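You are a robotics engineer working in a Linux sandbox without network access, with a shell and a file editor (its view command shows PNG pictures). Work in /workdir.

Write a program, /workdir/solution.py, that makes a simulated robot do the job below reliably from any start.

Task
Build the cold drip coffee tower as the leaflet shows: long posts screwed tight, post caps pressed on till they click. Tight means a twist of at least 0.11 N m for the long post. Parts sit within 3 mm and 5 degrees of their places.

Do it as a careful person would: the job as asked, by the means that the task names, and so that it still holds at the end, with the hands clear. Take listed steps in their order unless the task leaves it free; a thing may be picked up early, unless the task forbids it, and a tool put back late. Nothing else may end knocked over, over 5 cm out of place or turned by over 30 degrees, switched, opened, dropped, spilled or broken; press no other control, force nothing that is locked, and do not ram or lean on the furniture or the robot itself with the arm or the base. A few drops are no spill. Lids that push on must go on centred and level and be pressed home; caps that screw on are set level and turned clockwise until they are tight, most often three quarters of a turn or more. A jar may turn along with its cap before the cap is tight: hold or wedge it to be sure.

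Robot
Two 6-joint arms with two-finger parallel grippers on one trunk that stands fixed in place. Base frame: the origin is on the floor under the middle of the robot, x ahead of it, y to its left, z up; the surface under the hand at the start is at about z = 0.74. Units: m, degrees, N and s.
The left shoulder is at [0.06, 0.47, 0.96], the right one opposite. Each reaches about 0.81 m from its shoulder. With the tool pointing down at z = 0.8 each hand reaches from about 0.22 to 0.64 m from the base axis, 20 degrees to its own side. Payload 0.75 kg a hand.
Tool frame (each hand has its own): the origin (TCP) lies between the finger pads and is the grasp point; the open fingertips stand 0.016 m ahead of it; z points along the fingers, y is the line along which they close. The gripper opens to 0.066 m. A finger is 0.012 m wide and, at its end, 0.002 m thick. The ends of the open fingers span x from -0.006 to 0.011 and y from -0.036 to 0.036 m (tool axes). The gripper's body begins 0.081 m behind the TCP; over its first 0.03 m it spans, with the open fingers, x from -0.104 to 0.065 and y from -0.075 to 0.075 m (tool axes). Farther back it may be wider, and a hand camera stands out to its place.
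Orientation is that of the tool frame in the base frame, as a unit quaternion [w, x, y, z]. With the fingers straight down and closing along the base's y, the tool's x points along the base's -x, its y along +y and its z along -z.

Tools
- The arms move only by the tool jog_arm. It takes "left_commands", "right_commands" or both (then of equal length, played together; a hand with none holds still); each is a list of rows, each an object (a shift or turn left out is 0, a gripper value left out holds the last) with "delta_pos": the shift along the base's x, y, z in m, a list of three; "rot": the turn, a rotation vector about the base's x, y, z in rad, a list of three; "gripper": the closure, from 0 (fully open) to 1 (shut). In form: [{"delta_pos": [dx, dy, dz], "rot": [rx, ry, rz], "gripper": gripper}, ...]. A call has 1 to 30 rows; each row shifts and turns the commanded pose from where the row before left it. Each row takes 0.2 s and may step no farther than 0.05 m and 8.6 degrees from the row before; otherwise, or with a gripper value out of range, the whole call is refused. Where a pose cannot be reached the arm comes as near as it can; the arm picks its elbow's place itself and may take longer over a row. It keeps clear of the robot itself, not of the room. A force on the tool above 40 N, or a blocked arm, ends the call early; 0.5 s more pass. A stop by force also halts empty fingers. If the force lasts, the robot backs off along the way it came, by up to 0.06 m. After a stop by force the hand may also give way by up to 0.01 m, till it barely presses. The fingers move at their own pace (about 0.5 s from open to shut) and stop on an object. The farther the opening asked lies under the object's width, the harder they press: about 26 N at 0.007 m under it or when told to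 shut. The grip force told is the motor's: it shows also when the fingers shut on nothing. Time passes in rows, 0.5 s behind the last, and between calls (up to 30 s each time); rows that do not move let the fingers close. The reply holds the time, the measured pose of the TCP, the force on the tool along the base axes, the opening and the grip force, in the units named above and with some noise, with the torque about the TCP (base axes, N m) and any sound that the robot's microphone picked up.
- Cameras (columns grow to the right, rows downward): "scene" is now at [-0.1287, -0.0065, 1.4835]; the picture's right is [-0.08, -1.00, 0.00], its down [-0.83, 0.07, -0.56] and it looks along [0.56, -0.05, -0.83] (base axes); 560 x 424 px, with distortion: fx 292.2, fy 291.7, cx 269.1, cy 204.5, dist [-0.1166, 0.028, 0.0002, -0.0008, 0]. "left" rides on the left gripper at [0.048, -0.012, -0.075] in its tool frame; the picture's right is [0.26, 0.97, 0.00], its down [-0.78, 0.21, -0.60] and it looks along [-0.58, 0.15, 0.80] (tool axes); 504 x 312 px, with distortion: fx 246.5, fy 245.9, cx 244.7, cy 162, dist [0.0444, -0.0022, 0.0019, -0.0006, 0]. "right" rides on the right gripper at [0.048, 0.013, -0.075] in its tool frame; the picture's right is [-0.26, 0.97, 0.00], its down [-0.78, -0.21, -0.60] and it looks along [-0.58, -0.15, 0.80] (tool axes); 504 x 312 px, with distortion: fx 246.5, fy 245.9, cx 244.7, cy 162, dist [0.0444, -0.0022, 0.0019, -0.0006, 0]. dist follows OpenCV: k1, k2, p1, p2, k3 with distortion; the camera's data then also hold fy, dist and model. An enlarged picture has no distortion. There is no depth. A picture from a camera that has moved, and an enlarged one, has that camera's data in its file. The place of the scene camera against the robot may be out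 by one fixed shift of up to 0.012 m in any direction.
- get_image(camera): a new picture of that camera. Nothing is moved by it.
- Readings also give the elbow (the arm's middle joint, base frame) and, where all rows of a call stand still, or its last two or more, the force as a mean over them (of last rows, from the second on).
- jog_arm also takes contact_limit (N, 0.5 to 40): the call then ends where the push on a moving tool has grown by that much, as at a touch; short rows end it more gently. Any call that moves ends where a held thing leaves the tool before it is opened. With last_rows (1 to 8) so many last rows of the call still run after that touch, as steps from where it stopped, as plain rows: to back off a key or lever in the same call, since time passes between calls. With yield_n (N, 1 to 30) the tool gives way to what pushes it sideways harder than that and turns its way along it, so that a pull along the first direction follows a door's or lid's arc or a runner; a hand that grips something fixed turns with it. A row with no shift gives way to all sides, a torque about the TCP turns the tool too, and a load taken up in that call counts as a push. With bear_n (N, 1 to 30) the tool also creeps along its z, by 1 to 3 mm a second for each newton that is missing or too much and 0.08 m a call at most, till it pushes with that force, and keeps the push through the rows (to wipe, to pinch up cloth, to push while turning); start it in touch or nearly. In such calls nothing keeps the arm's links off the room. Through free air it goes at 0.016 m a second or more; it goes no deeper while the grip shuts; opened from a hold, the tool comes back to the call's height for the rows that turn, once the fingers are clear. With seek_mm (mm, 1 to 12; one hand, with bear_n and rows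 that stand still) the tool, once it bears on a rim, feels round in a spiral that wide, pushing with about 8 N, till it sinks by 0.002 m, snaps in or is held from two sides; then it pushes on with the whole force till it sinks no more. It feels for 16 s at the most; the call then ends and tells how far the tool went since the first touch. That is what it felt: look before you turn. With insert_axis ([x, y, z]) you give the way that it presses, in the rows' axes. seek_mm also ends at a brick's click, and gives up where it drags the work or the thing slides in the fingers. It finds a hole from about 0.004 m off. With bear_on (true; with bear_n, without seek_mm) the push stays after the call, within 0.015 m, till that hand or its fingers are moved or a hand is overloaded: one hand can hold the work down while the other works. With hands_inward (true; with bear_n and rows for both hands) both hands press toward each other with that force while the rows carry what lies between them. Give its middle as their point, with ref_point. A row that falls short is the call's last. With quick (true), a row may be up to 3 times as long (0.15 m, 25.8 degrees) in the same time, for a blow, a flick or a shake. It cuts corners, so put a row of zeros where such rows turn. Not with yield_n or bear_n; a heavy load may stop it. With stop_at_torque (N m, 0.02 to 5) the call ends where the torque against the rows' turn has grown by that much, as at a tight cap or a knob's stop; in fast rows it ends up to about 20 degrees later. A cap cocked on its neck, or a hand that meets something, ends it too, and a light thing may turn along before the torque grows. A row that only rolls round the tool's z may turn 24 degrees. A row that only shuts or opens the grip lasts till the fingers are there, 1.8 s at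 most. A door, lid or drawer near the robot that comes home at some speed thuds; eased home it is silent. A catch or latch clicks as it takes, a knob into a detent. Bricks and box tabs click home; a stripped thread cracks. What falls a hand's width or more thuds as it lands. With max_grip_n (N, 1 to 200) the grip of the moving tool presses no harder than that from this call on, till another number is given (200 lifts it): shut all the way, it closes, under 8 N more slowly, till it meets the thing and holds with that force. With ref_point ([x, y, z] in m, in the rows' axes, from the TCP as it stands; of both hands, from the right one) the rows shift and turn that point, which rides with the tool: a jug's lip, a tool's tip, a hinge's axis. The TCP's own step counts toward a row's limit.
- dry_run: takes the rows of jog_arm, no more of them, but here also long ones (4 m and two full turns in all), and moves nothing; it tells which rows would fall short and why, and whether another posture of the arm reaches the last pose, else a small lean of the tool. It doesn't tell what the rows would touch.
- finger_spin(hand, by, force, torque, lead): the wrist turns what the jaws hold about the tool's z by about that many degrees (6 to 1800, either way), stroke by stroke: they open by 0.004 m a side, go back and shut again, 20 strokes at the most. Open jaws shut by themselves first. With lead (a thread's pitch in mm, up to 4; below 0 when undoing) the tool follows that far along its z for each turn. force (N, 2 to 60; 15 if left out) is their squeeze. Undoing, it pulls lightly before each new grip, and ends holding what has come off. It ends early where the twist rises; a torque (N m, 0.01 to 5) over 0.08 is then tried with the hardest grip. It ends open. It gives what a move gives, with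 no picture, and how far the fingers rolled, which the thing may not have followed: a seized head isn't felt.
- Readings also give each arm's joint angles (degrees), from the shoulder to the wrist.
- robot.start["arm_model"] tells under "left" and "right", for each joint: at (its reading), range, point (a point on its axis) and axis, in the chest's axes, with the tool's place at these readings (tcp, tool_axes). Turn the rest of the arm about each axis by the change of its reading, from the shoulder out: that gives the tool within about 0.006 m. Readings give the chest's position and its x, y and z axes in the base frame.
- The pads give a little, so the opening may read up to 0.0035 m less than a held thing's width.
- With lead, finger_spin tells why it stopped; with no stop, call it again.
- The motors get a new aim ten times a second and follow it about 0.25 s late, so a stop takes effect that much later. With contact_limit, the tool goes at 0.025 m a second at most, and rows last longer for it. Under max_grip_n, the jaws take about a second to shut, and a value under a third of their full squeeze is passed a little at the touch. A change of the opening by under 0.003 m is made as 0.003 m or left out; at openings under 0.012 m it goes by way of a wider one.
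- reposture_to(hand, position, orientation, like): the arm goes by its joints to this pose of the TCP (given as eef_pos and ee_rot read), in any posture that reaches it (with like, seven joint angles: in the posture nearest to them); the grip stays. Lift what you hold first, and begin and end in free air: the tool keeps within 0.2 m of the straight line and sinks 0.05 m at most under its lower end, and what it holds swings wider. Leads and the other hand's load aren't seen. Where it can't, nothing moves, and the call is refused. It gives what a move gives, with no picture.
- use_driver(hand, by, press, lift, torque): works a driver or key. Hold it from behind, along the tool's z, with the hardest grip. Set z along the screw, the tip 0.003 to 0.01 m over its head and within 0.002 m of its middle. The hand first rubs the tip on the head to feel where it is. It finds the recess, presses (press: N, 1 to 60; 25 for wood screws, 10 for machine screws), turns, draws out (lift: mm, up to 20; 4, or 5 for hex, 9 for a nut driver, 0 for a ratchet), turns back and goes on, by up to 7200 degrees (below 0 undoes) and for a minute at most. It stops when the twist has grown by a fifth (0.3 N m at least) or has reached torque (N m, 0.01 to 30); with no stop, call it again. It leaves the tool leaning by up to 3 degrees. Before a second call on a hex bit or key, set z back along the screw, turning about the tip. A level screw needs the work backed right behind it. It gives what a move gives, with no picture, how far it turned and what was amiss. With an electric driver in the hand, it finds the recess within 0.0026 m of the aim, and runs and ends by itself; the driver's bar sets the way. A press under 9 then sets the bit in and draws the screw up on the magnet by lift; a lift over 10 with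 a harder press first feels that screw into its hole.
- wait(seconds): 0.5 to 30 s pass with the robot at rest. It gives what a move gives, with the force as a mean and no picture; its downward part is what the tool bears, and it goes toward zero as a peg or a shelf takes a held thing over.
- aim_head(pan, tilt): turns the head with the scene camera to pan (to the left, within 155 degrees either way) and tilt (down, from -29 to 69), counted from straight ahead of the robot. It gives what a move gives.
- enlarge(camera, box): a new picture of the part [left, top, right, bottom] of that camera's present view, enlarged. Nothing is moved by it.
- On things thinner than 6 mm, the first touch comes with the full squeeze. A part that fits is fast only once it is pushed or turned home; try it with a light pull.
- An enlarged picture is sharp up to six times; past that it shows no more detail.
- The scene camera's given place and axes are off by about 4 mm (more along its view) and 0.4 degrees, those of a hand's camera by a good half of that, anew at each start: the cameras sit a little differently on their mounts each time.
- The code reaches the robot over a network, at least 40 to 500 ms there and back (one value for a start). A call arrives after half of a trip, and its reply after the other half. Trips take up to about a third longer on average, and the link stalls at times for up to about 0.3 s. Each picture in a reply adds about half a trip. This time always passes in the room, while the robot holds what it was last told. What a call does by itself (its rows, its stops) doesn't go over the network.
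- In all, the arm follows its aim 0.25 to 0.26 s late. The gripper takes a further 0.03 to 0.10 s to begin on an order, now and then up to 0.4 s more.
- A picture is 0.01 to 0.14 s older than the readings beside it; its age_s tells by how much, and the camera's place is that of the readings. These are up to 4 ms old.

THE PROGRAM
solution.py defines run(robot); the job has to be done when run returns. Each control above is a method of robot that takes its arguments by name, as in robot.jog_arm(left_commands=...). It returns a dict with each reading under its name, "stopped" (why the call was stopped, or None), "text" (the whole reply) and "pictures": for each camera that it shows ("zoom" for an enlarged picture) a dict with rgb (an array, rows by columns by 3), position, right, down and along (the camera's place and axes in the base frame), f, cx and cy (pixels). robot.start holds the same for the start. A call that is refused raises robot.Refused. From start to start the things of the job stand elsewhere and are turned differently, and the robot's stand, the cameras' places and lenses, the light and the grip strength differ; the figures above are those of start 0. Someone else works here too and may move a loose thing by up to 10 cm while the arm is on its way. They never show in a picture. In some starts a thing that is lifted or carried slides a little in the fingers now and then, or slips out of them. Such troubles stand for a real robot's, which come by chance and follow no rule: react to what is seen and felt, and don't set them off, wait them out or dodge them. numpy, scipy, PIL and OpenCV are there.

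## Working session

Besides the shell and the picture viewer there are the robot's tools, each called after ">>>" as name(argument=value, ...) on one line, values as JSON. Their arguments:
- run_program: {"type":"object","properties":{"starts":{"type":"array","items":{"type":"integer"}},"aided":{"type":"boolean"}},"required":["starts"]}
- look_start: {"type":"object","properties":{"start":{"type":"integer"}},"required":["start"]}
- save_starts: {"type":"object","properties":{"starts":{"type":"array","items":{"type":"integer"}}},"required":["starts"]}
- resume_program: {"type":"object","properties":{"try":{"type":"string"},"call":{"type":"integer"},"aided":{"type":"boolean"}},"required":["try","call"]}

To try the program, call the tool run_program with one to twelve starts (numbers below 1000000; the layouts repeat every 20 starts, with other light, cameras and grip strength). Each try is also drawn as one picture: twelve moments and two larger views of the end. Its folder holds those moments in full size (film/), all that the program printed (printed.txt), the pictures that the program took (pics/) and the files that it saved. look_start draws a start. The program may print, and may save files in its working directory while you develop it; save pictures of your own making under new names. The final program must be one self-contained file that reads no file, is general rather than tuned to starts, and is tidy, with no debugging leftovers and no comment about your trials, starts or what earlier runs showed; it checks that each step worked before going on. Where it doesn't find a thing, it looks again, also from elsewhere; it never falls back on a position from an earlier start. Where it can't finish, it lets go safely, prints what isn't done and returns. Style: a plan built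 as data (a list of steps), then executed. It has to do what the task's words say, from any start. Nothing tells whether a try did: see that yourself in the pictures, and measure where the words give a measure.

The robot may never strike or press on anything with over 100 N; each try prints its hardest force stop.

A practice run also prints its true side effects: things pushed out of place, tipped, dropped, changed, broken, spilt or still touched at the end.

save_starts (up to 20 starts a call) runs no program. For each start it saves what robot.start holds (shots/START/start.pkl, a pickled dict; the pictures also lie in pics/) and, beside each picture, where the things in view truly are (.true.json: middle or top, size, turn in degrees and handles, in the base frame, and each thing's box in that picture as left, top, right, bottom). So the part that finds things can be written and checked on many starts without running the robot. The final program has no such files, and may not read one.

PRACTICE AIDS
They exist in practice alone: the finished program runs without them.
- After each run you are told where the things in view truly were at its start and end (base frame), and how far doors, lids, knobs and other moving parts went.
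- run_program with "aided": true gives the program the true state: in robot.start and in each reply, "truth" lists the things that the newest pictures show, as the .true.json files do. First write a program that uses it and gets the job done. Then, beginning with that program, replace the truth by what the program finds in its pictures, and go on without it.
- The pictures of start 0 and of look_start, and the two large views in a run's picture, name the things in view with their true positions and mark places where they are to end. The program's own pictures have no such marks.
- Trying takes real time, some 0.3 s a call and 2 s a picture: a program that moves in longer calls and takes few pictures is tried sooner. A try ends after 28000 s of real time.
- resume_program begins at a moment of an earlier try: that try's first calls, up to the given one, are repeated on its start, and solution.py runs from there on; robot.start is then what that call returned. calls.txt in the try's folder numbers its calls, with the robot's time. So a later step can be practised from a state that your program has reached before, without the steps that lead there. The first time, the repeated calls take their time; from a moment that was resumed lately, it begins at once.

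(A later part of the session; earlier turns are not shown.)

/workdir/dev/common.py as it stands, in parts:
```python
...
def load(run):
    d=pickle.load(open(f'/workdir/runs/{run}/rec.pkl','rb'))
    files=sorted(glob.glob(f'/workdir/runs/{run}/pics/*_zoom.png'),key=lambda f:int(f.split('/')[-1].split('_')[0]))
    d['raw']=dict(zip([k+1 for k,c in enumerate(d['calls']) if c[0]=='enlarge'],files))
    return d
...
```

```bash
cd /workdir; cat src/j_plan.py
```

```text
# ---------------------------------------------------------------- the job

UPRIGHT_REACH = 0.578
ATTEMPTS = 6
ELBOW_ROOM = Shape(5, rings=[(0, 70, 5)], tubes=[(0, 0, 70, 0, 5)])


@dataclass(frozen=True)
class Seat:
    """The place of a part of this kind on the named parts of the tower.

    In millimetres from the foot of what carries it: entry is the height of its foot as it begins to go in,
    rest the height at which it comes to rest, home the height once it is made fast, x its place along the base.
    """
    kind: str
    onto: tuple
    entry: float
    rest: float
    home: float = None
    x: float = 0

    def pose(self, poses, height):
        mouths = [apply(poses[name], np.array([self.x, 0, self.entry]) * MM) for name in self.onto]
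        along = mouths[0] - mouths[-1] if len(mouths) > 1 else poses["base"][:3, 0]
        return pose(np.mean(mouths, axis=0) - UP * (self.entry - height) * MM, UP * np.arctan2(along[1], along[0]))


SEATS = {
    "first long post": Seat("long post", ("base",), 34, 25.5, home=22, x=POST_X),
    "second long post": Seat("long post", ("base",), 34, 25.5, home=22, x=-POST_X),
    "carafe": Seat("carafe", ("base",), 22, 17),
    "lower shelf": Seat("shelf", ("first long post", "second long post"), 117, 90),
    "filter cup": Seat("filter cup", ("lower shelf",), 12, -8),
    "stem filter": Seat("stem filter", ("filter cup",), 56, 4.5),
    "first short post": Seat("short post", ("first long post",), 117, 102),
    "second short post": Seat("short post", ("second long post",), 117, 102),
    "upper shelf": Seat("shelf", ("first short post", "second short post"), 92, 70),
    "first cap": Seat("cap", ("first short post",), 92, 84, home=82),
    "second cap": Seat("cap", ("second short post",), 92, 84, home=82),
    "water cup": Seat("water cup", ("upper shelf",), 12, -8),
    "lid": Seat("lid", ("water cup",), 72, 65),
}


class Job:
    """How far the tower has got, and the means to keep track of the parts and to get out of trouble."""

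    def __init__(self, robot):
        self.rig = Rig(robot)
        self.world = self.rig.world
        self.boards = [self.world.add("mat"), self.world.add("leaflet")]
        self.base = self.world.add("base")
        self.kit = [self.world.add(seat.kind) for seat in SEATS.values()]
        self.tower, self.done, self.shunned, self.clicks_before = {"base": self.base}, [], [], {}
        self.calibrated, self.fresh, self.overview, self.examined = False, False, None, []
        self.troubles = (Setback, robot.Refused, np.linalg.LinAlgError)

    def loose(self, kind=None):
        return [part for part in self.kit
                if part.known and part not in self.tower.values() and kind in (None, part.kind)]

    def lost(self, kind=None):
        return [part for part in self.kit if not part.found and kind in (None, part.kind)]

    def poses(self):
        """The pose of each part of the finished tower."""
        poses = {"base": self.world.where(self.base)}
        for name, seat in SEATS.items():
            poses[name] = self.world.where(self.tower[name]) if name in self.tower else seat.pose(poses, seat.rest)
        return poses

    def open_seats(self, part):
        """The poses in the tower into which a lost part may have dropped."""
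        poses = self.poses()
        return [poses[name] for name, seat in SEATS.items() if seat.kind == part.kind and name not in self.tower
                and all(support in self.tower for support in seat.onto)]

    def survey(self, needed=None):
        """Brings the places of all parts up to date, unless nothing has been touched since the last time."""
        if not self.fresh:
            self.look_over()
            if self.empty_hands():
                self.look_over()
        if not self.base.found:
            raise Setback("the base is not in sight")
        if not self.calibrated:
            for side in SIDES:
                calibrate(self.rig, side, self.base)
            sweep(self.rig, self.lost(), self.overview, self.open_seats)
            for post in self.loose("long post") + self.loose("short post"):
                self.world.restart(self.world.add("peg"), self.world.where(post), spread(0, 0))
            self.calibrated = True
        self.examine_fallen()
        if needed and not self.loose(needed):
            sweep(self.rig, self.lost(needed)[:1], self.overview, self.open_seats)
            self.examine_fallen()
            if not self.loose(needed):
                raise Setback(f"no {needed} is in sight")
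        self.fresh = True

    def examine_fallen(self):
        for part in self.loose():
            if part.fallen and part not in self.examined:
                examine(self.rig, part, self.overview)
                self.examined += [part] * part.found

    def look_over(self):
        """Checks every part in a picture from the head, and searches it for those that are not where they were."""
        rig, world = self.rig, self.world
        for side in SIDES:
            rig.park(side)
        world.loosen(world.table, spread(0, (0.4, 0.4, 0)))
        if not all(board.found for board in self.boards):
            plain = rig.take("scene")
            for board in self.boards:
                if not board.found:
                    find_board(world, plain, board)
        if not self.boards[0].found:
            raise Setback("the mat is not in sight")
        area = apply(world.where(self.boards[0]), MAT_AREA)
        picture = self.overview = rig.overview(area)
        fit = observe(world, picture, [board for board in self.boards if board.found]).get(self.boards[1])
        if fit and fit.support < 0.3:
            find_board(world, rig.take("scene"), self.boards[1])
        parts = sorted([self.base] + self.kit, key=lambda part: -part.shape.size)
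        for part in parts:
            fit = observe(world, picture, [part]).get(part) if part.known else None
            if fit and not fit.good and part.carrier is world.table:
                trace("DOUBT", part.kind, fit.support, fit.count)
                part.found = find(world, [picture], part, area) or not (fit.bad or part.fallen)
            elif not part.found:
                find(world, [picture], part, area, hints=self.open_seats(part))
        for name in reversed(list(self.tower)[1:]):
            self.check_place(picture, name)
        self.examined = [part for part in self.examined if part.found]
        for attitude, part in product(ATTITUDES, parts):
            if not part.found:
                find(world, [picture], part, area, [attitude], self.open_seats(part))
        trace("look", rig, picture, [])
        trace("SURVEY", self)

    def check_place(self, picture, name):
        """Strikes a part from the tower, with the steps that put it there, if the picture shows that it is gone."""
        world, part = self.world, self.tower[name]
        for slack in (0, spread(3, 2.5)):
            world.loosen(part, slack)
            fit = observe(world, picture, [part]).get(part)
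            if fit is None or not fit.bad:
                return
            trace("DOUBT", name, fit.support, fit.count)
        if not any(name in SEATS[other].onto for other in list(self.tower)[1:]):
            del self.tower[name]
            self.done = [step for step in self.done if step.name != name]
            part.found = False

    def in_the_way(self, shape, where, margin=4 * MM):
        """The loose parts that a thing of this shape would meet at this pose or on its way down to it."""
        def gap(part, rise):
            points = apply(shifted(self.world.where(part), -UP * rise), part.shape.skin())
            return shape.distance(apply(inverse(where), points)).min()

        return [part for part in self.loose() if any(gap(part, rise) < margin for rise in (0, 0.015, 0.03))]

    def future(self, part):
        """The last seat for a part of this kind, and the (shape, pose) of what is yet to be built before it."""
        poses, names = self.poses(), [name for name in SEATS if name not in self.tower]
        last = max(k for k, name in enumerate(names) if SEATS[name].kind == part.kind)
        return names[last], [(SHAPES[SEATS[name].kind], poses[name]) for name in names[:last]]

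    def leg_for(self, part, name, later=None, ignored=()):
        rise = (SEATS[name].entry - SEATS[name].rest + 20) * MM
        return plan_leg(self.world, part, self.poses()[name], rise, self.shunned, later, ignored)

    def leg_aside(self, part, keep_clear=()):
        name, later = self.future(part)
        return self.leg_for(part, name, later + list(keep_clear))

    def boxed_in(self, part):
        """Whether the tower will stand in the hand's way by the time that this part is needed."""
        where, obstacles = above_floor(self.world, part), Obstacles(self.world, self.loose(), self.future(part)[1])
        return (norm((where - self.world.where(self.base))[:2, 3]) < 0.25 and
                not any(best_stance(obstacles, side, part.shape, where, grasp, LIFT)[0] < 7
                        for side, grasp in grips_for(part.shape) if part.fallen or grasp[2, 2] < -0.7))

    def next_leg(self, name):
        """The next carry towards filling this seat. It may first have to put another part aside."""
        kind, goal = SEATS[name].kind, self.poses()[name]
        blocking = self.in_the_way(SHAPES[kind], goal)
        wanted = [part for part in blocking if part.kind == kind] or self.loose(kind)
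        for part in self.loose():
            if part.kind != kind and (part in blocking or self.boxed_in(part)) and (leg := self.leg_aside(part)):
                return leg
        legs = list(filter(None, [self.leg_for(part, name) for part in wanted]))
        if legs:
            return min(legs, key=lambda leg: leg.cost)
        for ideal in filter(None, (self.leg_for(part, name, ignored=self.loose()) for part in wanted)):
            ends = [self.world.where(ideal.part)] + [ideal.end] * int(ideal.relay)
            needed = [(ideal.part.shape, end) for end in ends] + [(ELBOW_ROOM, pose(end[:3, 3])) for end in ends]
            for margin, space in product((4 * MM, 14 * MM), needed):
                for part in self.in_the_way(*space, margin):
                    if part is not ideal.part and (leg := self.leg_aside(part, needed)):
                        return leg
        raise Setback(f"there is no way to carry the {kind}")

    def take_up(self, leg):
        """Picks up the part for this carry, and sets it down again if the carry ends on the mat."""
        trace("LEG", self, leg)
        self.fresh = False
        self.shunned.append(leg)
        pick_up(self.rig, leg.side, leg.part, leg.grasp)
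        trace("picked", to_twist(inverse(leg.part.local) @ inverse(leg.grasp)) / U, self.world.gap[leg.side], truth_of(self.rig, leg.part))
        if leg.relay:
            set_down(self.rig, leg.side, leg.part, leg.end)
            self.shunned.pop()

    def seated(self, name, part, height):
        """If the part sits in this seat as closely as the task asks, it is entered in the tower."""
        seat, world = SEATS[name], self.world
        wanted, support = seat.pose(self.poses(), height), self.tower[seat.onto[0]]
        off = inverse(wanted) @ world.where(part)
        turn = np.arctan2(off[1, 0], off[0, 0])
        askew = part.shape.slab and abs(np.sin(turn)) > 0.07
        trace("SEATED?", name, off[:3, 3] / MM, round(tilt(off) / DEG, 1), truth_of(self.rig, part))
        if askew or max(norm(off[:2, 3]), abs(off[2, 3])) > 3 * MM or tilt(off) > 5 * DEG:
            return False
        world.hand_over(part, support)
        world.tie(part, support, inverse(world.where(support)) @ wanted @ about(2, turn),
                  spread((0.7, 0.7, 90), (0.5, 0.5, 1.5)))
        self.tower[name] = part
        return True

    def empty_hands(self):
        """Puts down what the hands hold, and tells whether they held anything."""
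        held = list(filter(None, map(self.world.held_by, SIDES)))
        for part in held:
            leg = self.leg_aside(part)
            if leg is None:
                raise Setback(f"there is no room to put the {part.kind} down")
            self.shunned.append(leg)
            set_down(self.rig, leg.side, part, leg.end)
            self.shunned.pop()
        return bool(held)

    def recover(self):
        """After a setback: lets go of what is not carried, and draws the hands back from where they were."""
        rig, world = self.rig, self.world
        self.fresh = False
        for side in SIDES:
            relax(rig, side)
            part = world.held_by(side)
            if part and not holds(rig, side, part):
                world.hand_over(part, world.table)
                part.found, part = False, None
            if part is None:
                rig.set_fingers(side, min(max(world.gap[side] + 14 * MM, 0.03), FULL_OPENING))
            hand = world.where(side)
            if Obstacles(world).room_for(hand[None], hand_points(world.gap[side]))[0] < 0.035:
                with suppress(Setback):
                    away = UP * LIFT if part else -hand[:3, 2] * 0.07
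                    rig.slide(side, forward(side, within_reach(side, shifted(hand, away)))[0], step=5 * MM)

    def manages(self, purpose, action):
        """Carries out an action and tells whether it worked. If not, it prints why and gets out of the trouble."""
        try:
            action()
        except self.troubles as trouble:
            print(f"{purpose}: {trouble}")
            trace("SETBACK", purpose, trouble)
            with suppress(*self.troubles):
                self.recover()
            return False
        return True


def bring_near(job, name, limit=UPRIGHT_REACH + 10 * MM):
    """Draws the base along until a hand that points straight down can reach the place of this long post."""
    world = job.world
    for _ in range(6):
        job.survey()
        stud = world.where(job.base) @ pose(np.array([SEATS[name].x, 0, SEATS[name].home]) * MM)
        side = nearest_arm(stud[:3, 3])
        way = (SHOULDER[side] - stud[:3, 3]) * [1, 1, 0]
        if norm(way) < limit:
            return
        shift = way * (1 - UPRIGHT_REACH / norm(way))
        swept = [(job.base.shape, shifted(world.where(job.base), shift * share)) for share in (0.5, 1, 1.3)]
        blocking = dict.fromkeys(part for thing in swept for part in job.in_the_way(*thing, margin=12 * MM))
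        if leg := next(filter(None, (job.leg_aside(part, swept) for part in blocking)), None):
            job.take_up(leg)
            continue
        handle = job.tower.get(name, job.base)
        piece = (SHAPES["peg"], stud) if handle is job.base else (handle.shape, shifted(stud, -UP * 0.035))
        job.fresh = False
        drag(job.rig, side, job.base, handle, grasp_among(world, side, handle, *piece, LEANS[2:5]), shift)
    raise Setback("the base does not come within reach")


def put_on(job, name):
    """Fetches a part and lowers it into its seat."""
    rig, seat = job.rig, SEATS[name]
    for _ in range(7):
        job.survey(seat.kind)
        if any(earlier not in job.tower for earlier in list(SEATS)[:list(SEATS).index(name)]):
            raise Setback("the tower has lost a part")
        if any(job.seated(name, part, seat.rest) for part in job.loose(seat.kind)):
            return
        leg = job.next_leg(name)
        turn = inverse(job.poses()[name]) @ leg.end
        job.clicks_before[name] = rig.clicks
        job.take_up(leg)
        if not leg.relay:
            break
    else:
        raise Setback(f"the {seat.kind} does not get to where it can be used")
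    part, supports = leg.part, [job.base] + [job.tower[support] for support in seat.onto if support != "base"]
    lower_into(rig, leg.side, part, lambda: job.poses()[name] @ turn, (seat.entry - seat.rest) * MM, supports)
    job.world.restart(part, job.poses()[name] @ turn, spread(1.5, (1.5, 1.5, 2.5)), supports[-1])
    let_go(rig, leg.side, part)
    if not (rig.sees(leg.side, part, supports) and job.seated(name, part, seat.rest)):
        job.world.hand_over(part, job.world.table)
        raise Setback(f"the {seat.kind} does not sit in its place")


def screw_tight(job, name):
    post = job.tower[name]
    place = job.world.where(post)[:3, 3]
    if norm((place - SHOULDER[nearest_arm(place)])[:2]) > UPRIGHT_REACH + 19 * MM:
        bring_near(job, name)
    job.fresh = False
    screw_in(job.rig, post, job.base)
    if not job.seated(name, post, SEATS[name].home):
        raise Setback("the post is stiff, but not down on the base")


def press_home(job, name):
    cap = job.tower[name]
    job.fresh = False
    if job.rig.clicks == job.clicks_before.setdefault(name, job.rig.clicks):
        press_on(job.rig, cap, job.base, range(4, 28, 2))
    if job.rig.clicks == job.clicks_before[name] or not job.seated(name, cap, SEATS[name].home):
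        raise Setback("the cap has not clicked home")


def inspect(job, _):
    """With the hands clear, checks that every part is still in its place."""
    job.fresh = False
    job.survey()
    if len(job.tower) <= len(SEATS):
        raise Setback("the tower has lost a part")


class Step(NamedTuple):
    action: Callable
    name: str

    def __str__(self):
        return f"{self.action.__name__.replace('_', ' ')}: {self.name}"


PLAN = [
    Step(bring_near, "first long post"),
    Step(put_on, "first long post"),
    Step(screw_tight, "first long post"),
    Step(bring_near, "second long post"),
    Step(put_on, "second long post"),
    Step(screw_tight, "second long post"),
    Step(put_on, "carafe"),
    Step(put_on, "lower shelf"),
    Step(put_on, "filter cup"),
    Step(put_on, "stem filter"),
    Step(put_on, "first short post"),
    Step(put_on, "second short post"),
    Step(put_on, "upper shelf"),
    Step(put_on, "first cap"),
    Step(press_home, "first cap"),
    Step(put_on, "second cap"),
    Step(press_home, "second cap"),
    Step(put_on, "water cup"),
    Step(put_on, "lid"),
    Step(inspect, "tower"),
]


def to_do(job):
    return [step for step in PLAN if step not in job.done]


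def take_step(job, step, again):
    """Carries out a step. Before a further try it looks at everything anew, which may bring earlier steps back."""
    if again:
        job.survey()
    if step == to_do(job)[0]:
        step.action(job, step.name)
        job.done.append(step)


def run(robot):
    job, setbacks = Job(robot), Counter()
    while to_do(job) and ATTEMPTS not in setbacks.values():
        step = to_do(job)[0]
        trace("STEP", job, step)
        if not job.manages(step, partial(take_step, job, step, setbacks[step] > 0)):
            setbacks[step] += 1
    for action in (job.empty_hands, *[partial(job.rig.park, side) for side in SIDES]):
        for _ in range(ATTEMPTS):
            if job.manages("clear the hands", action):
                break
    print("Not done: " + "; ".join(map(str, to_do(job))) if to_do(job) else "The tower is built.")
```

```bash
cd /workdir; cat src/f_planning.py; cat src/c_world.py
```

```text
# ---------------------------------------------------------------- grasps and paths

LEAST_ROOM = 3 * MM
HEADINGS = np.arange(24) * 15 * DEG
LEANS = np.array([0, 10, 20, 30, 40, 50, 60, 75, 90, 110, 130, 160]) * DEG
LIFT = 0.035
RELAY_COST = 5.0


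class Obstacles:
    """The robot's trunk, the things in the room apart from the ignored ones, and further (shape, pose) pairs."""

    def __init__(self, world, ignored=(), further=()):
        self.world = world
        self.things = [(part.shape, world.where(part)) for part in world.parts
                       if part.kind != "mat" and part.carrier not in SIDES and part not in ignored] + [*TRUNK, *further]

    def room(self, points, far=0.04):
        """The distance of each point from the nearest thing, at most far."""
        flat = points.reshape(-1, 3)
        room = np.full(len(flat), far)
        low, high = flat.min(axis=0), flat.max(axis=0)
        for shape, where in self.things:
            middle = apply(where, shape.middle)
            if norm(middle - np.clip(middle, low, high)) < shape.size + far:
                near = np.flatnonzero(np.einsum("ij,ij->i", flat - middle, flat - middle) < (shape.size + far) ** 2)
                room[near] = np.minimum(room[near], shape.distance(apply(inverse(where), flat[near])))
        return room.reshape(points.shape[:-1])

    def room_for(self, tools, points, grazing=False):
        """For each tool pose, the least room around these points of the tool frame.

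        With grazing, the fingertips may come close to the floor, and a little nearer to things."""
        placed = points @ tools[:, :3, :3].transpose(0, 2, 1) + tools[:, None, :3, 3]
        tips = grazing & (points[:, 2] > -0.01)
        floor = (placed[..., 2] - floor_under(self.world, placed)) * np.where(tips, 8, 1)
        return np.minimum(self.room(placed) + tips * 2.5 * MM, floor).min(axis=1)


def above_floor(world, part):
    """The part's pose, raised where the estimate has it sunk into the floor."""
    where = world.where(part)
    skin = apply(where, part.shape.skin())
    return shifted(where, UP * max((floor_under(world, skin) - skin[:, 2]).max(), 0))


def opening_for(shape):
    return min(FULL_OPENING, (shape.grip[1] + np.clip(0.8 * shape.grip[1], 12, 18)) * MM)


def grasp_pose(shape, lean):
    """The tool's pose in the frame of a part that it holds with this lean. Thin parts are held across by the tips."""
    height, ahead = shape.grip[0] + abs(np.sin(2 * lean)), PAD_AHEAD
    if abs(lean) > 45 * DEG and shape.waist:
        height = shape.waist
        if shape.grip[1] < 30:
            ahead = 12 * MM if abs(lean) < 140 * DEG else 15 * MM
    return pose(UP * height * MM) @ about(1, np.pi - lean) @ pose(-UP * ahead)


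def grips_for(shape):
    """The ways to hold a part: (side, grasp)."""
    leans = [lean for lean in np.r_[LEANS, -LEANS[1:]] if shape.waist or abs(lean) < 55 * DEG]
    grasps = [grasp_pose(shape, lean) for lean in leans]
    points = hand_points(opening_for(shape))
    return [(side, grasp) for grasp in grasps if shape.distance(apply(grasp, points)).min() > MM for side in SIDES]


def stand_off(shape):
    """How far the tool goes back along its z to be clear of the part."""
    return max(shape.height - shape.grip[0] + 30, 50) * MM


def turns_of(shape):
    """The turns about its own z that leave a part looking the same."""
    return np.array([about(2, a) for a in (HEADINGS[::12] if shape.slab else HEADINGS)])


def strain(side, tools):
    """What it costs the arm to hold these tool poses; infinite where it cannot."""
    q = joints_for(side, tools)
    degrees = q / DEG
    cost = ((np.maximum(55 - degrees[..., 2], 0) / 18) ** 2 + (np.maximum(35 - degrees[..., 4], 0) / 12) ** 2
            + (degrees[..., 3] / 70) ** 2 + (degrees[..., 5] / 130) ** 4)
    return np.where(within_limits(q), cost, np.inf)


def holding_cost(side, shape, tools):
    """The arm's strain, and a price for leaning the tool."""
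    lean = np.arccos(np.clip(-tools[..., 2, 2], -1, 1))
    return np.where(lean < 80 * DEG, strain(side, tools) + (lean / ((40 if shape.slab else 55) * DEG)) ** 2, np.inf)


def best_stance(obstacles, side, shape, where, grasp, rise):
    """The cheapest tool pose for holding a part at this place with this grasp: (cost, pose).

    The hand must be able to come in along its z, and to carry the part straight up by rise."""
    tools = where @ turns_of(shape) @ grasp
    backed = [tools @ pose(-UP * stand_off(shape) * share) for share in (0.4, 1)]
    lifted = shifted(tools, UP * rise)
    cost = ((holding_cost(side, shape, tools) + holding_cost(side, shape, lifted)) / 2
            + np.where(strain(side, backed[1]) < np.inf, 0, np.inf))
    points = hand_points(opening_for(shape))
    best = np.inf, None
    for k in np.argsort(cost):
        if cost[k] >= best[0]:
            break
        room = obstacles.room_for(np.array([tools[k], backed[0][k], backed[1][k], lifted[k]]), points, True).min()
        total = cost[k] + (max(16 * MM - room, 0) / (6 * MM)) ** 2
        if room > LEAST_ROOM and total < best[0]:
            best = total, tools[k]
    return best


def within_reach(side, tool):
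    """Joint angles for the tool pose, drawn in towards the shoulder where the arm's reach asks for that."""
    wrist = tool[:3, 3] - tool[:3, 2] * HAND - SHOULDER[side]
    reach = np.sqrt(max(0.59 ** 2 - wrist[2] ** 2, 0.01))
    drawn_in = shifted(tool, -wrist * [1, 1, 0] * max(1 - reach / norm(wrist[:2]), 0))
    return np.clip(joints_for(side, drawn_in), JOINT_LOW, JOINT_HIGH)


def interpolate(side, corners, step, turn):
    """Joint angles along straight lines through the corners, at most a step and a turn of the tool apart."""
    path = [corners[0]]
    for a, b in zip(corners, corners[1:]):
        tools = [forward(side, a + (b - a) * share)[0] for share in np.linspace(0, 1, 7)]
        size = max(max(norm(m[:3, 3] - n[:3, 3]) / step, norm(rotation_vector(m[:3, :3] @ n[:3, :3].T)) / turn)
                   for m, n in zip(tools, tools[1:]))
        count = max(int(np.ceil(6 * size)), 1)
        path += [a + (b - a) * (k + 1) / count for k in range(count)]
    return path


def plan_path(world, side, goal):
    """Joint angles, one a row, of a clear way from where the arm is to the goal angles; slow where it is narrow."""
    obstacles, start = Obstacles(world), world.joints[side]
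    points, held = hand_points(world.gap[side]), world.held_by(side)
    if held:
        points = np.vstack([points, apply(held.local, held.shape.skin())])

    def room_along(path):
        tools = np.array([world.correction(side, q)[0] @ forward(side, q)[0] for q in path])
        forearms = np.array([np.linspace(*links(side, q)[1:], 8) for q in path])
        return np.minimum(obstacles.room_for(tools, points), obstacles.room(forearms, far=0.08).min(axis=1) - 0.038)

    def corners(vias):
        return [start, *[within_reach(side, via) for via in vias], goal]

    def rated(vias):
        room = room_along(interpolate(side, corners(vias), 15 * MM, 6 * DEG))
        lacking = max(min(LEAST_ROOM, room[0] - MM, room[-1] - MM) - room.min(), 0)
        return lacking, len(room) + ((np.maximum(30 * MM - room, 0) / (5 * MM)) ** 2).sum(), room.min(), vias

    def price(way):
        return way[1] + (2000 + 300 * way[0] / MM) * (way[0] > 0)

    ends = [forward(side, q)[0] for q in (start, goal)]
    ways = [rated([])]
    for extra in (0.01, 0.04, 0.09, 0.15, 0.22, 0.3):
        if ways[-1][2] < 30 * MM:
            top = max(end[2, 3] for end in ends) + extra
            ways.append(rated([shifted(end, UP * (top - end[2, 3])) for end in ends]))
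    best, chance = min(ways, key=price), np.random.default_rng(0)
    fair = min(*room_along([start, goal]), 15 * MM) - MM
    for trial in range(200):
        if best[2] >= fair or (trial >= 50 and best[0] == 0):
            break
        vias = list(best[3] or ends)
        vias[trial % 2] = shifted(vias[trial % 2], chance.normal(0, 0.02 + 0.02 * (trial % 3), 3))
        best = min(best, rated(vias), key=price)
    if best[0] > 0:
        raise Setback(f"no clear way for the {side} arm")
    path = interpolate(side, corners(best[3]), 10 * MM, 1.85 * DEG)
    room, rows, k = room_along(path), [start], 0
    while k < len(path) - 1:
        k = min(k + int(np.clip(room[k:k + 5].min() / (7 * MM), 1, 4)), len(path) - 1)
        rows.append(path[k])
    return rows


@dataclass
class Leg:
    """One carry: the hand, its pose in the part's frame as it takes it, and the part's pose as it is put down."""
    cost: float
    part: Part
    side: str
    grasp: np.ndarray
    end: np.ndarray
    relay: bool


def relay_spots(obstacles, shape, rests, groups):
    """A few clear spots on the mat, with a price for crowding, that suit some grip from each of the groups."""
    world = obstacles.world
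    mat, half = world.where(world.of_kind("mat")[0]), np.array(SHAPES["mat"].slab[:2]) * MM - 12 * MM
    step = 0.02 if len(rests) < 7 else 0.04
    places = apply(mat, np.array([[x, y, 0] for x in np.arange(-half[0], half[0], step)
                                  for y in np.arange(-half[1], half[1], step)]))
    places[:, 2] = floor_under(world, places)
    spots = np.array([shifted(rest, place) for place in places for rest in rests])
    points = shape.skin() @ spots[:, :3, :3].transpose(0, 2, 1) + spots[:, None, :3, 3]
    room = obstacles.room(points).min(axis=1)
    usable = np.all(abs(apply(inverse(mat), points)[..., :2]) < half, axis=(1, 2)) & (room > 12 * MM)
    spots, crowding = spots[usable], (np.maximum(35 * MM - room[usable], 0) / (14 * MM)) ** 2
    turned = spots[:, None] @ turns_of(shape)[::1 if shape.slab else 2]
    guess = crowding + sum(np.min([holding_cost(side, shape, turned @ grasp).min(axis=1, initial=np.inf)
                                   for side, grasp in group], axis=0) for group in groups)
    chosen = []
    for k in np.argsort(guess):
        if guess[k] < np.inf and len(chosen) < 12 and all(norm(spots[k] - other).sum() > 0.035 for other, _ in chosen):
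            chosen.append((spots[k], crowding[k]))
    return chosen


def plan_leg(world, part, goal, rise, shunned, later=None, ignored=()):
    """The first carry of the cheapest way to bring a part to its goal, maybe by way of spots on the mat.

    shunned are earlier legs that went wrong. With later, a list of (shape, pose) that will stand in the room
    by the time the part is needed, the part is only put aside. The ignored parts do not count as obstacles."""
    shape, start = part.shape, above_floor(world, part)
    now, then = Obstacles(world, [part, *ignored]), Obstacles(world, [part, *ignored], later or ())
    grips = grips_for(shape)
    failed = [leg for leg in shunned if leg.part is part]

    def dislike(side, grasp):
        sideways, foot_unseen = grasp[2, 2] > -0.7, inverse(grasp)[0, 3] > 0.03
        tried = sum(leg.side == side and norm(leg.grasp[2] - grasp[2]) < 0.25 for leg in failed)
        return 1.0 * sideways + 1.0 * foot_unseen + 2.0 * tried

    def stances(obstacles, where, height):
        return [best_stance(obstacles, side, shape, where, grasp, height) for side, grasp in grips]

    def as_held(side, grasp):
        tools = start @ turns_of(shape) @ grasp
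        misfit = norm((tools - world.where(side))[:, :3, :3].reshape(-1, 9))
        return (0.0 if side == part.carrier and misfit.min() < 0.33 else np.inf), tools[misfit.argmin()]

    takes = [as_held(*grip) for grip in grips] if part.carrier in SIDES else stances(now, start, LIFT)
    places, tolls = [takes, stances(then, goal, rise)], [np.inf, 0.0]
    groups = [[grip for grip, (cost, _) in zip(grips, place) if cost < np.inf] for place in places]
    groups[1] = groups[1] or (grips if later is not None else [])
    upright = [about(2, a) for a in (HEADINGS[:12:2] if shape.slab else [0])]
    fallen = [about(2, a) @ rest for rest in fallen_poses(shape) for a in HEADINGS[::2]]
    lying, tipped = [[rest for rest in fallen if low < rest[2, 2] < high] for low, high in ((-0.3, 0.3), (-0.9, -0.3))]
    across, from_below = [[(side, grasp) for side, grasp in grips if low < grasp[2, 2] < high]
                          for low, high in ((-0.6, -0.2), (0.2, 0.8))]
    searches = [([], RELAY_COST + 3), ([(upright, groups)], 25)]
    if lying and across and tilt(start) > 0.5:
        searches.append(([(lying, [groups[0] + from_below, across]), (upright, [across, groups[1]])], 60))
        if tipped and from_below:
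            searches.append(([(tipped, [groups[0], from_below])], 0))
    if not all(groups):
        return None
    for relays, enough in searches:
        for rests, suited in relays:
            for spot, crowding in relay_spots(then, shape, rests, suited):
                places.append(stances(then, spot, LIFT))
                tolls.append(RELAY_COST + crowding + 4.0 * sum(norm((leg.end - spot)[:3, 3]) < 0.04 for leg in failed))
        holds = np.array([[cost for cost, _ in place] for place in places]) + [dislike(*grip) for grip in grips]
        carries = (holds[:, None] + holds).min(axis=2) + tolls
        onward = np.r_[np.inf, 0, np.full(len(places) - 2, np.inf if later is None else 60)]
        for _ in range(3):
            onward[2:] = np.minimum(onward, (carries + onward).min(axis=1))[2:]
        total = carries[0] + onward
        total[1] = total[1] if later is None else np.inf
        if total.min() < enough:
            break
    if total.min() == np.inf:
        return None
    there = total.argmin()
    grip = (holds[0] + holds[there]).argmin()
    grasp = inverse(start) @ takes[grip][1]
    return Leg(total.min(), part, grips[grip][0], grasp, places[there][grip][1] @ inverse(grasp), there != 1)

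# ---------------------------------------------------------------- what is known of the robot and the parts

JOINT_ERROR = np.r_[1.0, 1.0, 1.0, 2.5, 2.5, 2.5, 1.5, 1.5, 3.0, 3.0] * DEG
JOINT_DRIFT = np.r_[0.03, 0.03, 0.04, 0.08, 0.08, 0.08, 0, 0, 0, 0] * DEG


class World:
    """A Kalman filter over the errors of the arms and cameras and the poses of all parts.

    Each arm has an offset for every joint and a sag under gravity for four of them. Poses come with their
    slope: the twist, in the base frame, that each entry of the state gives them.
    """

    def __init__(self):
        self.state, self.cov = np.zeros(0), np.zeros((0, 0))
        self.stock = []
        self.arm_error = {side: self.extend(np.diag(JOINT_ERROR ** 2)) for side in SIDES}
        self.camera_error = {side: self.extend(spread(0.3, 2)) for side in SIDES}
        self.camera_error["scene"] = self.extend(spread(0.5, 9))
        self.shake = {camera: self.extend(spread(0, 0)) for camera in self.camera_error}
        self.table = Part("table", np.eye(4), None, self.extend(spread((0.1, 0.1, 0), (0, 0, 1.5))), found=True)
        self.reading, self.joints, self.gap = {}, {}, {}

    @property
    def parts(self):
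        return [part for part in self.stock if part.known]

    def extend(self, cov):
        slot = slice(len(self.state), len(self.state) + len(cov))
        self.state = np.pad(self.state, (0, len(cov)))
        self.cov = np.pad(self.cov, (0, len(cov)))
        self.cov[slot, slot] = cov
        return slot

    def renew(self, slot, cov):
        self.state[slot] = self.cov[slot] = self.cov[:, slot] = 0
        self.cov[slot, slot] = cov

    def add(self, kind):
        self.stock.append(Part(kind, np.eye(4), self.table, self.extend(spread(0, 0))))
        return self.stock[-1]

    def restart(self, part, where, cov, carrier=None):
        """Forgets what was known of the part and puts it anew on the table or on another carrier."""
        part.carrier, part.found = carrier or self.table, True
        part.local = inverse(self.where(part.carrier)) @ where
        self.renew(part.slot, cov)

    @contextmanager
    def supposing(self):
        """Whatever is learnt within this block is forgotten at its end."""
        state, cov = self.state.copy(), self.cov.copy()
        parts = [(part, part.local, part.carrier, part.found) for part in self.stock + [self.table]]
        yield
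        self.state, self.cov = state, cov
        for part, *before in parts:
            part.local, part.carrier, part.found = before

    def loosen(self, part, cov):
        self.cov[part.slot, part.slot] += cov

    def jostle(self):
        """Allows for the play in the tower, whose parts may shift a little whenever it is touched."""
        for part in self.parts:
            if part.carrier not in (*SIDES, self.table) and part.kind != "long post":
                self.loosen(part, spread(0.3, (0.6, 0.6, 0.1)))

    def note_arm(self, side, reading, joints, gap):
        if side in self.joints:
            slot = self.arm_error[side]
            self.cov[slot, slot] += np.diag(JOINT_DRIFT ** 2) * min(norm(joints - self.joints[side]) / (30 * DEG), 2)
        self.reading[side], self.joints[side], self.gap[side] = reading, joints, gap

    def correction(self, side, q):
        """What turns the read pose of a hand into its true pose at these joint angles, and its slope."""
        tool, twists = forward(side, q)
        weight_at = tool[:3, 3] - 0.11 * tool[:3, 2]
        levers = twists[5] + twists[0] * weight_at[1] - twists[1] * weight_at[0]
        terms = np.c_[np.eye(6), np.diag(levers)[:, 1:5]]
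        slot = self.arm_error[side]
        true_tool, twists = forward(side, q + terms @ self.state[slot])
        slope = np.zeros((6, len(self.state)))
        slope[:, slot] = twists @ terms
        return true_tool @ inverse(tool), slope

    def reading_for(self, side, tool):
        """What the arm reads when its tool truly has this pose."""
        reading = tool
        for _ in range(4):
            reading = inverse(self.correction(side, joints_for(side, reading))[0]) @ tool
        return reading

    def frame(self, thing):
        """The pose and slope of a part, a hand or (None) the room."""
        if thing is None:
            return np.eye(4), np.zeros((6, len(self.state)))
        if thing in SIDES:
            fix, slope = self.correction(thing, self.joints[thing])
            return fix @ self.reading[thing], slope
        outer, slope = self.frame(thing.carrier)
        where = outer @ thing.local
        slope[:, thing.slot] += adjoint(where)
        return where, slope

    def where(self, thing):
        return self.frame(thing)[0]

    def camera(self, picture):
        """The pose and slope of the camera that took the picture."""
        fix, slope = self.frame(None)
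        if picture.camera in SIDES:
            fix, slope = self.correction(picture.camera, self.joints[picture.camera])
        where = fix @ picture.given
        for slot in (self.camera_error[picture.camera], self.shake[picture.camera]):
            where = where @ from_twist(self.state[slot])
            slope[:, slot] += adjoint(where)
        return where, slope

    def relative(self, part, frame):
        """The part's pose in another frame, and its slope as a twist in the part's own frame."""
        where, slope = self.frame(part)
        return inverse(frame[0]) @ where, adjoint(inverse(where)) @ (slope - frame[1])

    def learn(self, slope, information, pull, noise=0):
        """Takes in a measurement of slope @ state, given by its information matrix and vector."""
        cross = self.cov @ slope.T
        gain = cross @ np.linalg.inv(np.eye(len(slope)) + information @ (slope @ cross + noise))
        self.state += gain @ pull
        self.cov -= gain @ information @ cross.T
        self.cov = (self.cov + self.cov.T) / 2
        for part in self.stock + [self.table]:
            part.local = part.local @ from_twist(self.state[part.slot])
            self.state[part.slot] = 0

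    def tie(self, part, thing, wanted, cov):
        """Takes in that the part lies at the wanted pose in the thing's frame."""
        now, slope = self.relative(part, self.frame(thing))
        information = np.linalg.inv(cov)
        self.learn(slope, information, information @ to_twist(inverse(now) @ wanted))

    def hand_over(self, part, carrier):
        """From now on the part moves with this carrier."""
        local, slope = self.relative(part, self.frame(carrier))
        change = np.eye(len(self.state))
        change[part.slot] = slope
        self.cov = change @ self.cov @ change.T
        part.local, part.carrier = local, carrier

    def held_by(self, side):
        return next((part for part in self.parts if part.carrier == side), None)

    def of_kind(self, kind):
        return [part for part in self.parts if part.kind == kind]
```

```bash
cd /workdir; cat > /tmp/q.py <<'E'
import pickle, numpy as np
rows=pickle.load(open('/tmp/r1.pkl','rb'))+pickle.load(open('/tmp/r2.pkl','rb'))
print(len(rows), set(str(r['held']) for r in rows))
for r in rows: r['ratio']=(np.percentile(r['vi'],25)+3)/(np.median(r['vo'])+3)
for r in rows:
    if r['c']<-0.2: print(r['run'],r['call'],r['cam'],r['held'],'c %.2f sc %.1f sup %.2f cnt %d up %.2f s0 %.2f s1 %.2f ratio %.2f'%(r['c'],r['scale'],r['sup'],r['cnt'],r['up'],r['s0'],r['s1'],r['ratio']))
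print('---')
for r in rows:
    if r['c']>0.2 and r['ratio']<0.65: print(r['run'],r['call'],r['cam'],r['held'],'c %.2f sc %.1f sup %.2f cnt %d up %.2f s0 %.2f s1 %.2f ratio %.2f'%(r['c'],r['scale'],r['sup'],r['cnt'],r['up'],r['s0'],r['s1'],r['ratio']))
E
python3 /tmp/q.py | cut -c1-130 | head -120
```

```text
1064 {'left', 'right', 'None'}
022_start52 13 scene None c -0.93 sc 1.4 sup 0.99 cnt 81 up -0.70 s0 0.99 s1 0.77 ratio 0.18
022_start52 54 right None c -0.94 sc 0.4 sup 0.99 cnt 82 up -0.71 s0 0.01 s1 0.02 ratio 0.98
022_start52 79 scene None c -0.93 sc 1.4 sup 0.99 cnt 82 up -0.71 s0 0.99 s1 0.82 ratio 0.22
022_start52 195 scene None c -0.93 sc 1.4 sup 0.96 cnt 82 up -0.71 s0 0.96 s1 0.77 ratio 0.20
022_start52 241 right None c -0.93 sc 1.5 sup 1.00 cnt 44 up -0.71 s0 0.60 s1 0.48 ratio 0.17
022_start52 307 scene None c -0.93 sc 1.4 sup 0.95 cnt 82 up -0.71 s0 0.96 s1 0.74 ratio 0.20
022_start52 352 scene None c -0.93 sc 1.4 sup 0.97 cnt 82 up -0.71 s0 0.99 s1 0.78 ratio 0.20
022_start52 400 scene None c -0.93 sc 1.4 sup 0.99 cnt 82 up -0.71 s0 0.99 s1 0.80 ratio 0.19
022_start52 449 scene None c -0.93 sc 1.4 sup 0.95 cnt 82 up -0.71 s0 0.96 s1 0.78 ratio 0.20
022_start52 510 scene None c -0.93 sc 1.4 sup 0.99 cnt 82 up -0.71 s0 0.99 s1 0.78 ratio 0.21
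022_start52 518 right None c -0.93 sc 1.8 sup 0.95 cnt 19 up -0.71 s0 0.77 s1 0.71 ratio 0.73
022_start52 557 scene None c -0.93 sc 1.4 sup 0.98 cnt 82 up -0.71 s0 0.97 s1 0.79 ratio 0.22
022_start52 560 right None c -0.95 sc 2.7 sup 0.96 cnt 25 up -0.71 s0 0.68 s1 0.70 ratio 0.09
022_start52 605 scene None c -0.93 sc 1.4 sup 0.95 cnt 82 up -0.71 s0 0.95 s1 0.73 ratio 0.21
022_start52 642 scene None c -0.93 sc 1.4 sup 0.93 cnt 82 up -0.71 s0 0.93 s1 0.76 ratio 0.23
022_start52 690 scene None c -0.93 sc 1.4 sup 0.94 cnt 82 up -0.71 s0 0.94 s1 0.76 ratio 0.21
022_start52 754 scene None c -0.93 sc 1.4 sup 0.94 cnt 82 up -0.71 s0 0.94 s1 0.74 ratio 0.21
022_start52 756 scene None c -0.93 sc 1.8 sup 0.92 cnt 71 up -0.71 s0 0.86 s1 0.69 ratio 0.17
022_start52 757 right None c -1.00 sc 4.5 sup 0.97 cnt 76 up -0.72 s0 0.97 s1 0.98 ratio 0.18
022_start52 761 right None c -0.99 sc 6.0 sup 0.88 cnt 76 up -0.70 s0 0.89 s1 0.86 ratio 0.19
022_start52 767 right right c -0.99 sc 6.2 sup 0.89 cnt 71 up -0.58 s0 0.88 s1 0.93 ratio 0.17
022_start52 771 right right c -0.99 sc 6.3 sup 0.93 cnt 75 up -0.56 s0 0.91 s1 0.87 ratio 0.13
022_start52 775 right right c -0.99 sc 6.4 sup 0.89 cnt 75 up -0.66 s0 0.89 s1 0.92 ratio 0.21
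022_start52 783 right None c -0.98 sc 4.4 sup 0.69 cnt 79 up -0.71 s0 0.78 s1 0.73 ratio 0.15
022_start52 792 scene None c -0.82 sc 1.6 sup 0.98 cnt 82 up -1.00 s0 0.98 s1 0.81 ratio 0.18
022_start52 794 left None c -0.82 sc 0.5 sup 0.96 cnt 82 up -1.00 s0 0.42 s1 0.52 ratio 0.98
022_start52 796 scene None c -0.83 sc 2.1 sup 0.92 cnt 81 up -1.00 s0 0.92 s1 0.75 ratio 0.16
022_start52 797 left None c -0.34 sc 4.6 sup 0.93 cnt 94 up -1.00 s0 0.93 s1 0.79 ratio 0.05
022_start52 800 scene None c -0.82 sc 2.1 sup 0.98 cnt 81 up -1.00 s0 0.98 s1 0.75 ratio 0.17
022_start52 806 scene left c -0.82 sc 2.1 sup 0.90 cnt 67 up -1.00 s0 0.44 s1 0.40 ratio 1.01
022_start52 810 scene left c -0.80 sc 2.2 sup 0.94 cnt 65 up -1.00 s0 0.34 s1 0.48 ratio 0.93
022_start52 822 left None c -0.35 sc 4.6 sup 0.87 cnt 93 up -0.00 s0 0.87 s1 0.79 ratio 0.27
022_start72 13 scene None c -0.93 sc 1.4 sup 0.99 cnt 75 up -0.70 s0 0.99 s1 0.78 ratio 0.21
022_start72 45 right None c -0.86 sc 1.1 sup 0.98 cnt 81 up -0.70 s0 0.96 s1 0.79 ratio 0.15
022_start72 54 right None c -0.93 sc 0.4 sup 0.99 cnt 78 up -0.70 s0 0.16 s1 0.20 ratio 0.95
022_start72 69 right None c -0.99 sc 1.3 sup 1.00 cnt 29 up -0.70 s0 0.64 s1 0.72 ratio 0.47
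022_start72 89 scene None c -0.93 sc 1.4 sup 0.99 cnt 73 up -0.70 s0 0.98 s1 0.76 ratio 0.22
022_start72 114 scene None c -0.93 sc 1.4 sup 0.91 cnt 74 up -0.70 s0 0.93 s1 0.72 ratio 0.19
022_start72 229 scene None c -0.93 sc 1.4 sup 0.92 cnt 76 up -0.70 s0 0.93 s1 0.72 ratio 0.21
022_start72 275 right None c -0.94 sc 1.5 sup 0.96 cnt 55 up -0.70 s0 0.78 s1 0.62 ratio 0.22
022_start72 340 scene None c -0.93 sc 1.4 sup 0.98 cnt 82 up -0.70 s0 0.98 s1 0.77 ratio 0.22
022_start72 388 scene None c -0.94 sc 1.4 sup 0.97 cnt 75 up -0.70 s0 0.98 s1 0.79 ratio 0.21
022_start72 437 scene None c -0.93 sc 1.4 sup 0.97 cnt 79 up -0.70 s0 0.98 s1 0.76 ratio 0.22
022_start72 485 scene None c -0.93 sc 1.4 sup 0.95 cnt 81 up -0.70 s0 0.95 s1 0.72 ratio 0.23
022_start72 502 scene None c -0.93 sc 1.4 sup 0.95 cnt 81 up -0.71 s0 0.94 s1 0.76 ratio 0.24
022_start72 538 scene None c -0.93 sc 1.4 sup 0.96 cnt 81 up -0.71 s0 0.95 s1 0.76 ratio 0.25
022_start72 589 scene None c -0.93 sc 1.4 sup 0.98 cnt 81 up -0.70 s0 0.96 s1 0.82 ratio 0.23
022_start72 637 scene None c -0.93 sc 1.4 sup 0.96 cnt 81 up -0.70 s0 0.94 s1 0.79 ratio 0.22
022_start72 685 scene None c -0.94 sc 1.4 sup 0.99 cnt 77 up -0.70 s0 0.98 s1 0.77 ratio 0.25
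022_start72 723 scene None c -0.93 sc 1.4 sup 1.00 cnt 82 up -0.71 s0 1.00 s1 0.78 ratio 0.26
022_start72 771 scene None c -0.93 sc 1.4 sup 0.96 cnt 81 up -0.70 s0 0.95 s1 0.75 ratio 0.25
022_start72 836 scene None c -0.93 sc 1.4 sup 0.96 cnt 82 up -0.70 s0 0.96 s1 0.76 ratio 0.24
022_start72 838 scene None c -0.94 sc 1.8 sup 0.92 cnt 75 up -0.70 s0 0.92 s1 0.78 ratio 0.20
022_start72 839 right None c -0.84 sc 4.7 sup 0.81 cnt 81 up -0.70 s0 0.80 s1 0.76 ratio 0.05
022_start72 842 scene None c -0.94 sc 1.8 sup 0.87 cnt 81 up -0.70 s0 0.88 s1 0.73 ratio 0.23
022_start72 843 right None c -0.89 sc 6.5 sup 0.84 cnt 80 up -0.70 s0 0.86 s1 0.76 ratio 0.06
022_start72 849 right right c -0.91 sc 6.9 sup 0.81 cnt 66 up -0.70 s0 0.85 s1 0.78 ratio 0.06
022_start72 849 scene right c -0.93 sc 1.8 sup 0.92 cnt 62 up -0.70 s0 0.28 s1 0.28 ratio 1.01
022_start72 853 right right c -0.94 sc 7.0 sup 0.85 cnt 62 up -0.74 s0 0.87 s1 0.77 ratio 0.06
022_start72 853 scene right c -0.93 sc 1.8 sup 0.84 cnt 50 up -0.72 s0 0.23 s1 0.23 ratio 0.85
022_start72 856 right right c -0.91 sc 6.9 sup 0.86 cnt 71 up -0.71 s0 0.89 s1 0.79 ratio 0.05
022_start72 856 scene right c -0.91 sc 1.8 sup 0.89 cnt 61 up -0.70 s0 0.19 s1 0.23 ratio 0.89
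022_start72 863 scene None c -0.94 sc 1.8 sup 0.87 cnt 81 up -0.70 s0 0.86 s1 0.79 ratio 0.18
022_start72 864 right None c -0.85 sc 4.8 sup 0.84 cnt 81 up -0.70 s0 0.78 s1 0.77 ratio 0.05
022_start72 873 scene None c -0.94 sc 1.4 sup 0.87 cnt 82 up -0.70 s0 0.88 s1 0.82 ratio 0.19
022_start72 875 scene None c -0.94 sc 1.8 sup 0.86 cnt 82 up -0.70 s0 0.84 s1 0.78 ratio 0.18
022_start72 876 right None c -0.58 sc 4.7 sup 0.86 cnt 87 up -0.70 s0 0.85 s1 0.79 ratio 0.07
022_start72 879 scene None c -0.94 sc 1.8 sup 0.77 cnt 81 up -0.70 s0 0.81 s1 0.79 ratio 0.16
022_start72 880 right None c -0.69 sc 6.4 sup 0.76 cnt 80 up -0.70 s0 0.85 s1 0.76 ratio 0.06
022_start72 884 right right c -0.70 sc 6.5 sup 0.77 cnt 69 up -0.70 s0 0.81 s1 0.73 ratio 0.06
022_start72 884 scene right c -0.94 sc 1.8 sup 0.81 cnt 75 up -0.69 s0 0.17 s1 0.20 ratio 0.95
022_start72 888 right right c -0.70 sc 6.5 sup 0.76 cnt 68 up -0.69 s0 0.80 s1 0.75 ratio 0.05
022_start72 888 scene right c -0.95 sc 1.8 sup 0.89 cnt 73 up -0.69 s0 0.24 s1 0.18 ratio 0.95
022_start72 891 right right c -0.69 sc 6.6 sup 0.87 cnt 79 up 0.03 s0 0.86 s1 0.81 ratio 0.21
022_start72 899 right None c -0.55 sc 4.6 sup 0.84 cnt 88 up 0.03 s0 0.84 s1 0.75 ratio 0.28
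024_start100 321 left None c -0.32 sc 1.7 sup 0.83 cnt 95 up 0.01 s0 0.88 s1 0.76 ratio 0.21
022_start36 13 scene None c -0.94 sc 1.4 sup 1.00 cnt 82 up -0.72 s0 1.00 s1 0.90 ratio 0.28
022_start36 22 left None c -0.98 sc 1.3 sup 0.95 cnt 81 up -0.72 s0 0.99 s1 0.89 ratio 0.15
022_start36 36 right None c -0.87 sc 1.1 sup 0.87 cnt 63 up -0.72 s0 0.80 s1 0.75 ratio 0.25
022_start36 39 right None c -0.74 sc 1.2 sup 0.85 cnt 81 up -0.72 s0 0.86 s1 0.81 ratio 0.27
022_start36 45 right None c -0.88 sc 1.2 sup 0.96 cnt 81 up -0.72 s0 0.96 s1 0.84 ratio 0.24
022_start36 54 right None c -0.94 sc 0.4 sup 0.99 cnt 82 up -0.72 s0 0.12 s1 0.09 ratio 1.00
022_start36 76 left None c -0.85 sc 1.3 sup 0.94 cnt 81 up -0.72 s0 0.94 s1 0.84 ratio 0.22
022_start36 79 left None c -0.87 sc 1.4 sup 0.95 cnt 81 up -0.72 s0 0.97 s1 0.78 ratio 0.20
022_start36 90 left None c -0.87 sc 1.5 sup 0.89 cnt 64 up -0.72 s0 0.95 s1 0.73 ratio 0.23
022_start36 106 right None c -0.79 sc 1.4 sup 0.93 cnt 55 up -0.72 s0 0.95 s1 0.79 ratio 0.24
022_start36 165 right None c -0.81 sc 1.1 sup 0.90 cnt 81 up -0.72 s0 0.89 s1 0.74 ratio 0.23
022_start36 174 scene None c -0.95 sc 1.4 sup 0.99 cnt 82 up -0.72 s0 0.99 s1 0.88 ratio 0.29
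022_start36 177 scene None c -0.91 sc 1.7 sup 1.00 cnt 17 up -0.72 s0 0.36 s1 0.39 ratio 1.01
022_start36 178 right None c -0.77 sc 4.7 sup 0.81 cnt 81 up -0.72 s0 0.83 s1 0.75 ratio 0.16
022_start36 182 right None c -0.64 sc 6.1 sup 0.79 cnt 81 up -0.72 s0 0.85 s1 0.77 ratio 0.20
022_start36 190 right right c -0.58 sc 6.4 sup 0.84 cnt 82 up -0.67 s0 0.83 s1 0.68 ratio 0.20
022_start36 193 right right c -0.58 sc 6.4 sup 0.79 cnt 84 up -0.69 s0 0.78 s1 0.68 ratio 0.17
022_start36 193 scene right c -0.62 sc 2.1 sup 0.88 cnt 34 up -0.70 s0 0.23 s1 0.26 ratio 0.96
022_start36 200 scene None c -0.66 sc 2.0 sup 0.81 cnt 86 up -0.71 s0 0.80 s1 0.82 ratio 0.17
022_start36 201 right None c -0.71 sc 4.6 sup 0.78 cnt 81 up -0.71 s0 0.82 s1 0.80 ratio 0.17
022_start36 210 scene None c -0.66 sc 1.7 sup 0.83 cnt 88 up -0.71 s0 0.87 s1 0.75 ratio 0.18
022_start36 264 left None c -0.52 sc 1.6 sup 0.83 cnt 92 up -0.71 s0 0.89 s1 0.80 ratio 0.16
022_start36 275 left None c -0.52 sc 1.6 sup 0.85 cnt 82 up -0.71 s0 0.90 s1 0.74 ratio 0.16
022_start36 286 left None c -0.53 sc 1.6 sup 0.85 cnt 90 up -0.71 s0 0.86 s1 0.79 ratio 0.16
022_start36 295 left None c -0.52 sc 1.6 sup 0.86 cnt 90 up -0.71 s0 0.87 s1 0.76 ratio 0.15
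022_start36 323 scene None c -0.66 sc 1.7 sup 0.81 cnt 88 up -0.71 s0 0.81 s1 0.79 ratio 0.20
022_start36 371 scene None c -0.65 sc 1.7 sup 0.83 cnt 89 up -0.71 s0 0.83 s1 0.80 ratio 0.20
022_start36 422 scene None c -0.65 sc 1.7 sup 0.84 cnt 89 up -0.71 s0 0.85 s1 0.82 ratio 0.19
022_start36 468 scene None c -0.65 sc 1.7 sup 0.82 cnt 89 up -0.71 s0 0.82 s1 0.78 ratio 0.22
022_start36 519 scene None c -0.65 sc 1.7 sup 0.81 cnt 88 up -0.71 s0 0.81 s1 0.80 ratio 0.19
022_start36 566 scene None c -0.66 sc 1.7 sup 0.82 cnt 88 up -0.71 s0 0.82 s1 0.76 ratio 0.20
022_start36 612 scene None c -0.65 sc 1.7 sup 0.80 cnt 89 up -0.71 s0 0.80 s1 0.85 ratio 0.18
022_start36 661 scene None c -0.66 sc 1.7 sup 0.85 cnt 88 up -0.71 s0 0.85 s1 0.74 ratio 0.19
022_start36 726 scene None c -0.66 sc 1.7 sup 0.87 cnt 88 up -0.72 s0 0.85 s1 0.74 ratio 0.19
022_start36 730 left None c -0.84 sc 4.6 sup 0.81 cnt 81 up -0.71 s0 0.80 s1 0.72 ratio 0.18
022_start36 734 left None c -0.88 sc 6.3 sup 0.82 cnt 80 up -0.71 s0 0.83 s1 0.76 ratio 0.17
022_start36 740 left left c -0.91 sc 6.7 sup 0.77 cnt 80 up -0.73 s0 0.77 s1 0.76 ratio 0.16
022_start36 744 left left c -0.91 sc 6.8 sup 0.86 cnt 80 up -0.73 s0 0.84 s1 0.79 ratio 0.16
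022_start36 747 left left c -0.92 sc 6.8 sup 0.92 cnt 80 up -0.02 s0 0.92 s1 0.82 ratio 0.23
022_start36 755 left None c -0.83 sc 4.7 sup 0.85 cnt 81 up 0.00 s0 0.88 s1 0.76 ratio 0.29
022_start56 13 scene None c -0.95 sc 1.4 sup 1.00 cnt 82 up -0.72 s0 1.00 s1 0.91 ratio 0.28
022_start56 22 left None c -0.98 sc 1.3 sup 0.94 cnt 81 up -0.72 s0 0.95 s1 0.84 ratio 0.15
022_start56 39 right None c -0.73 sc 1.2 sup 0.83 cnt 81 up -0.72 s0 0.84 s1 0.80 ratio 0.28
```

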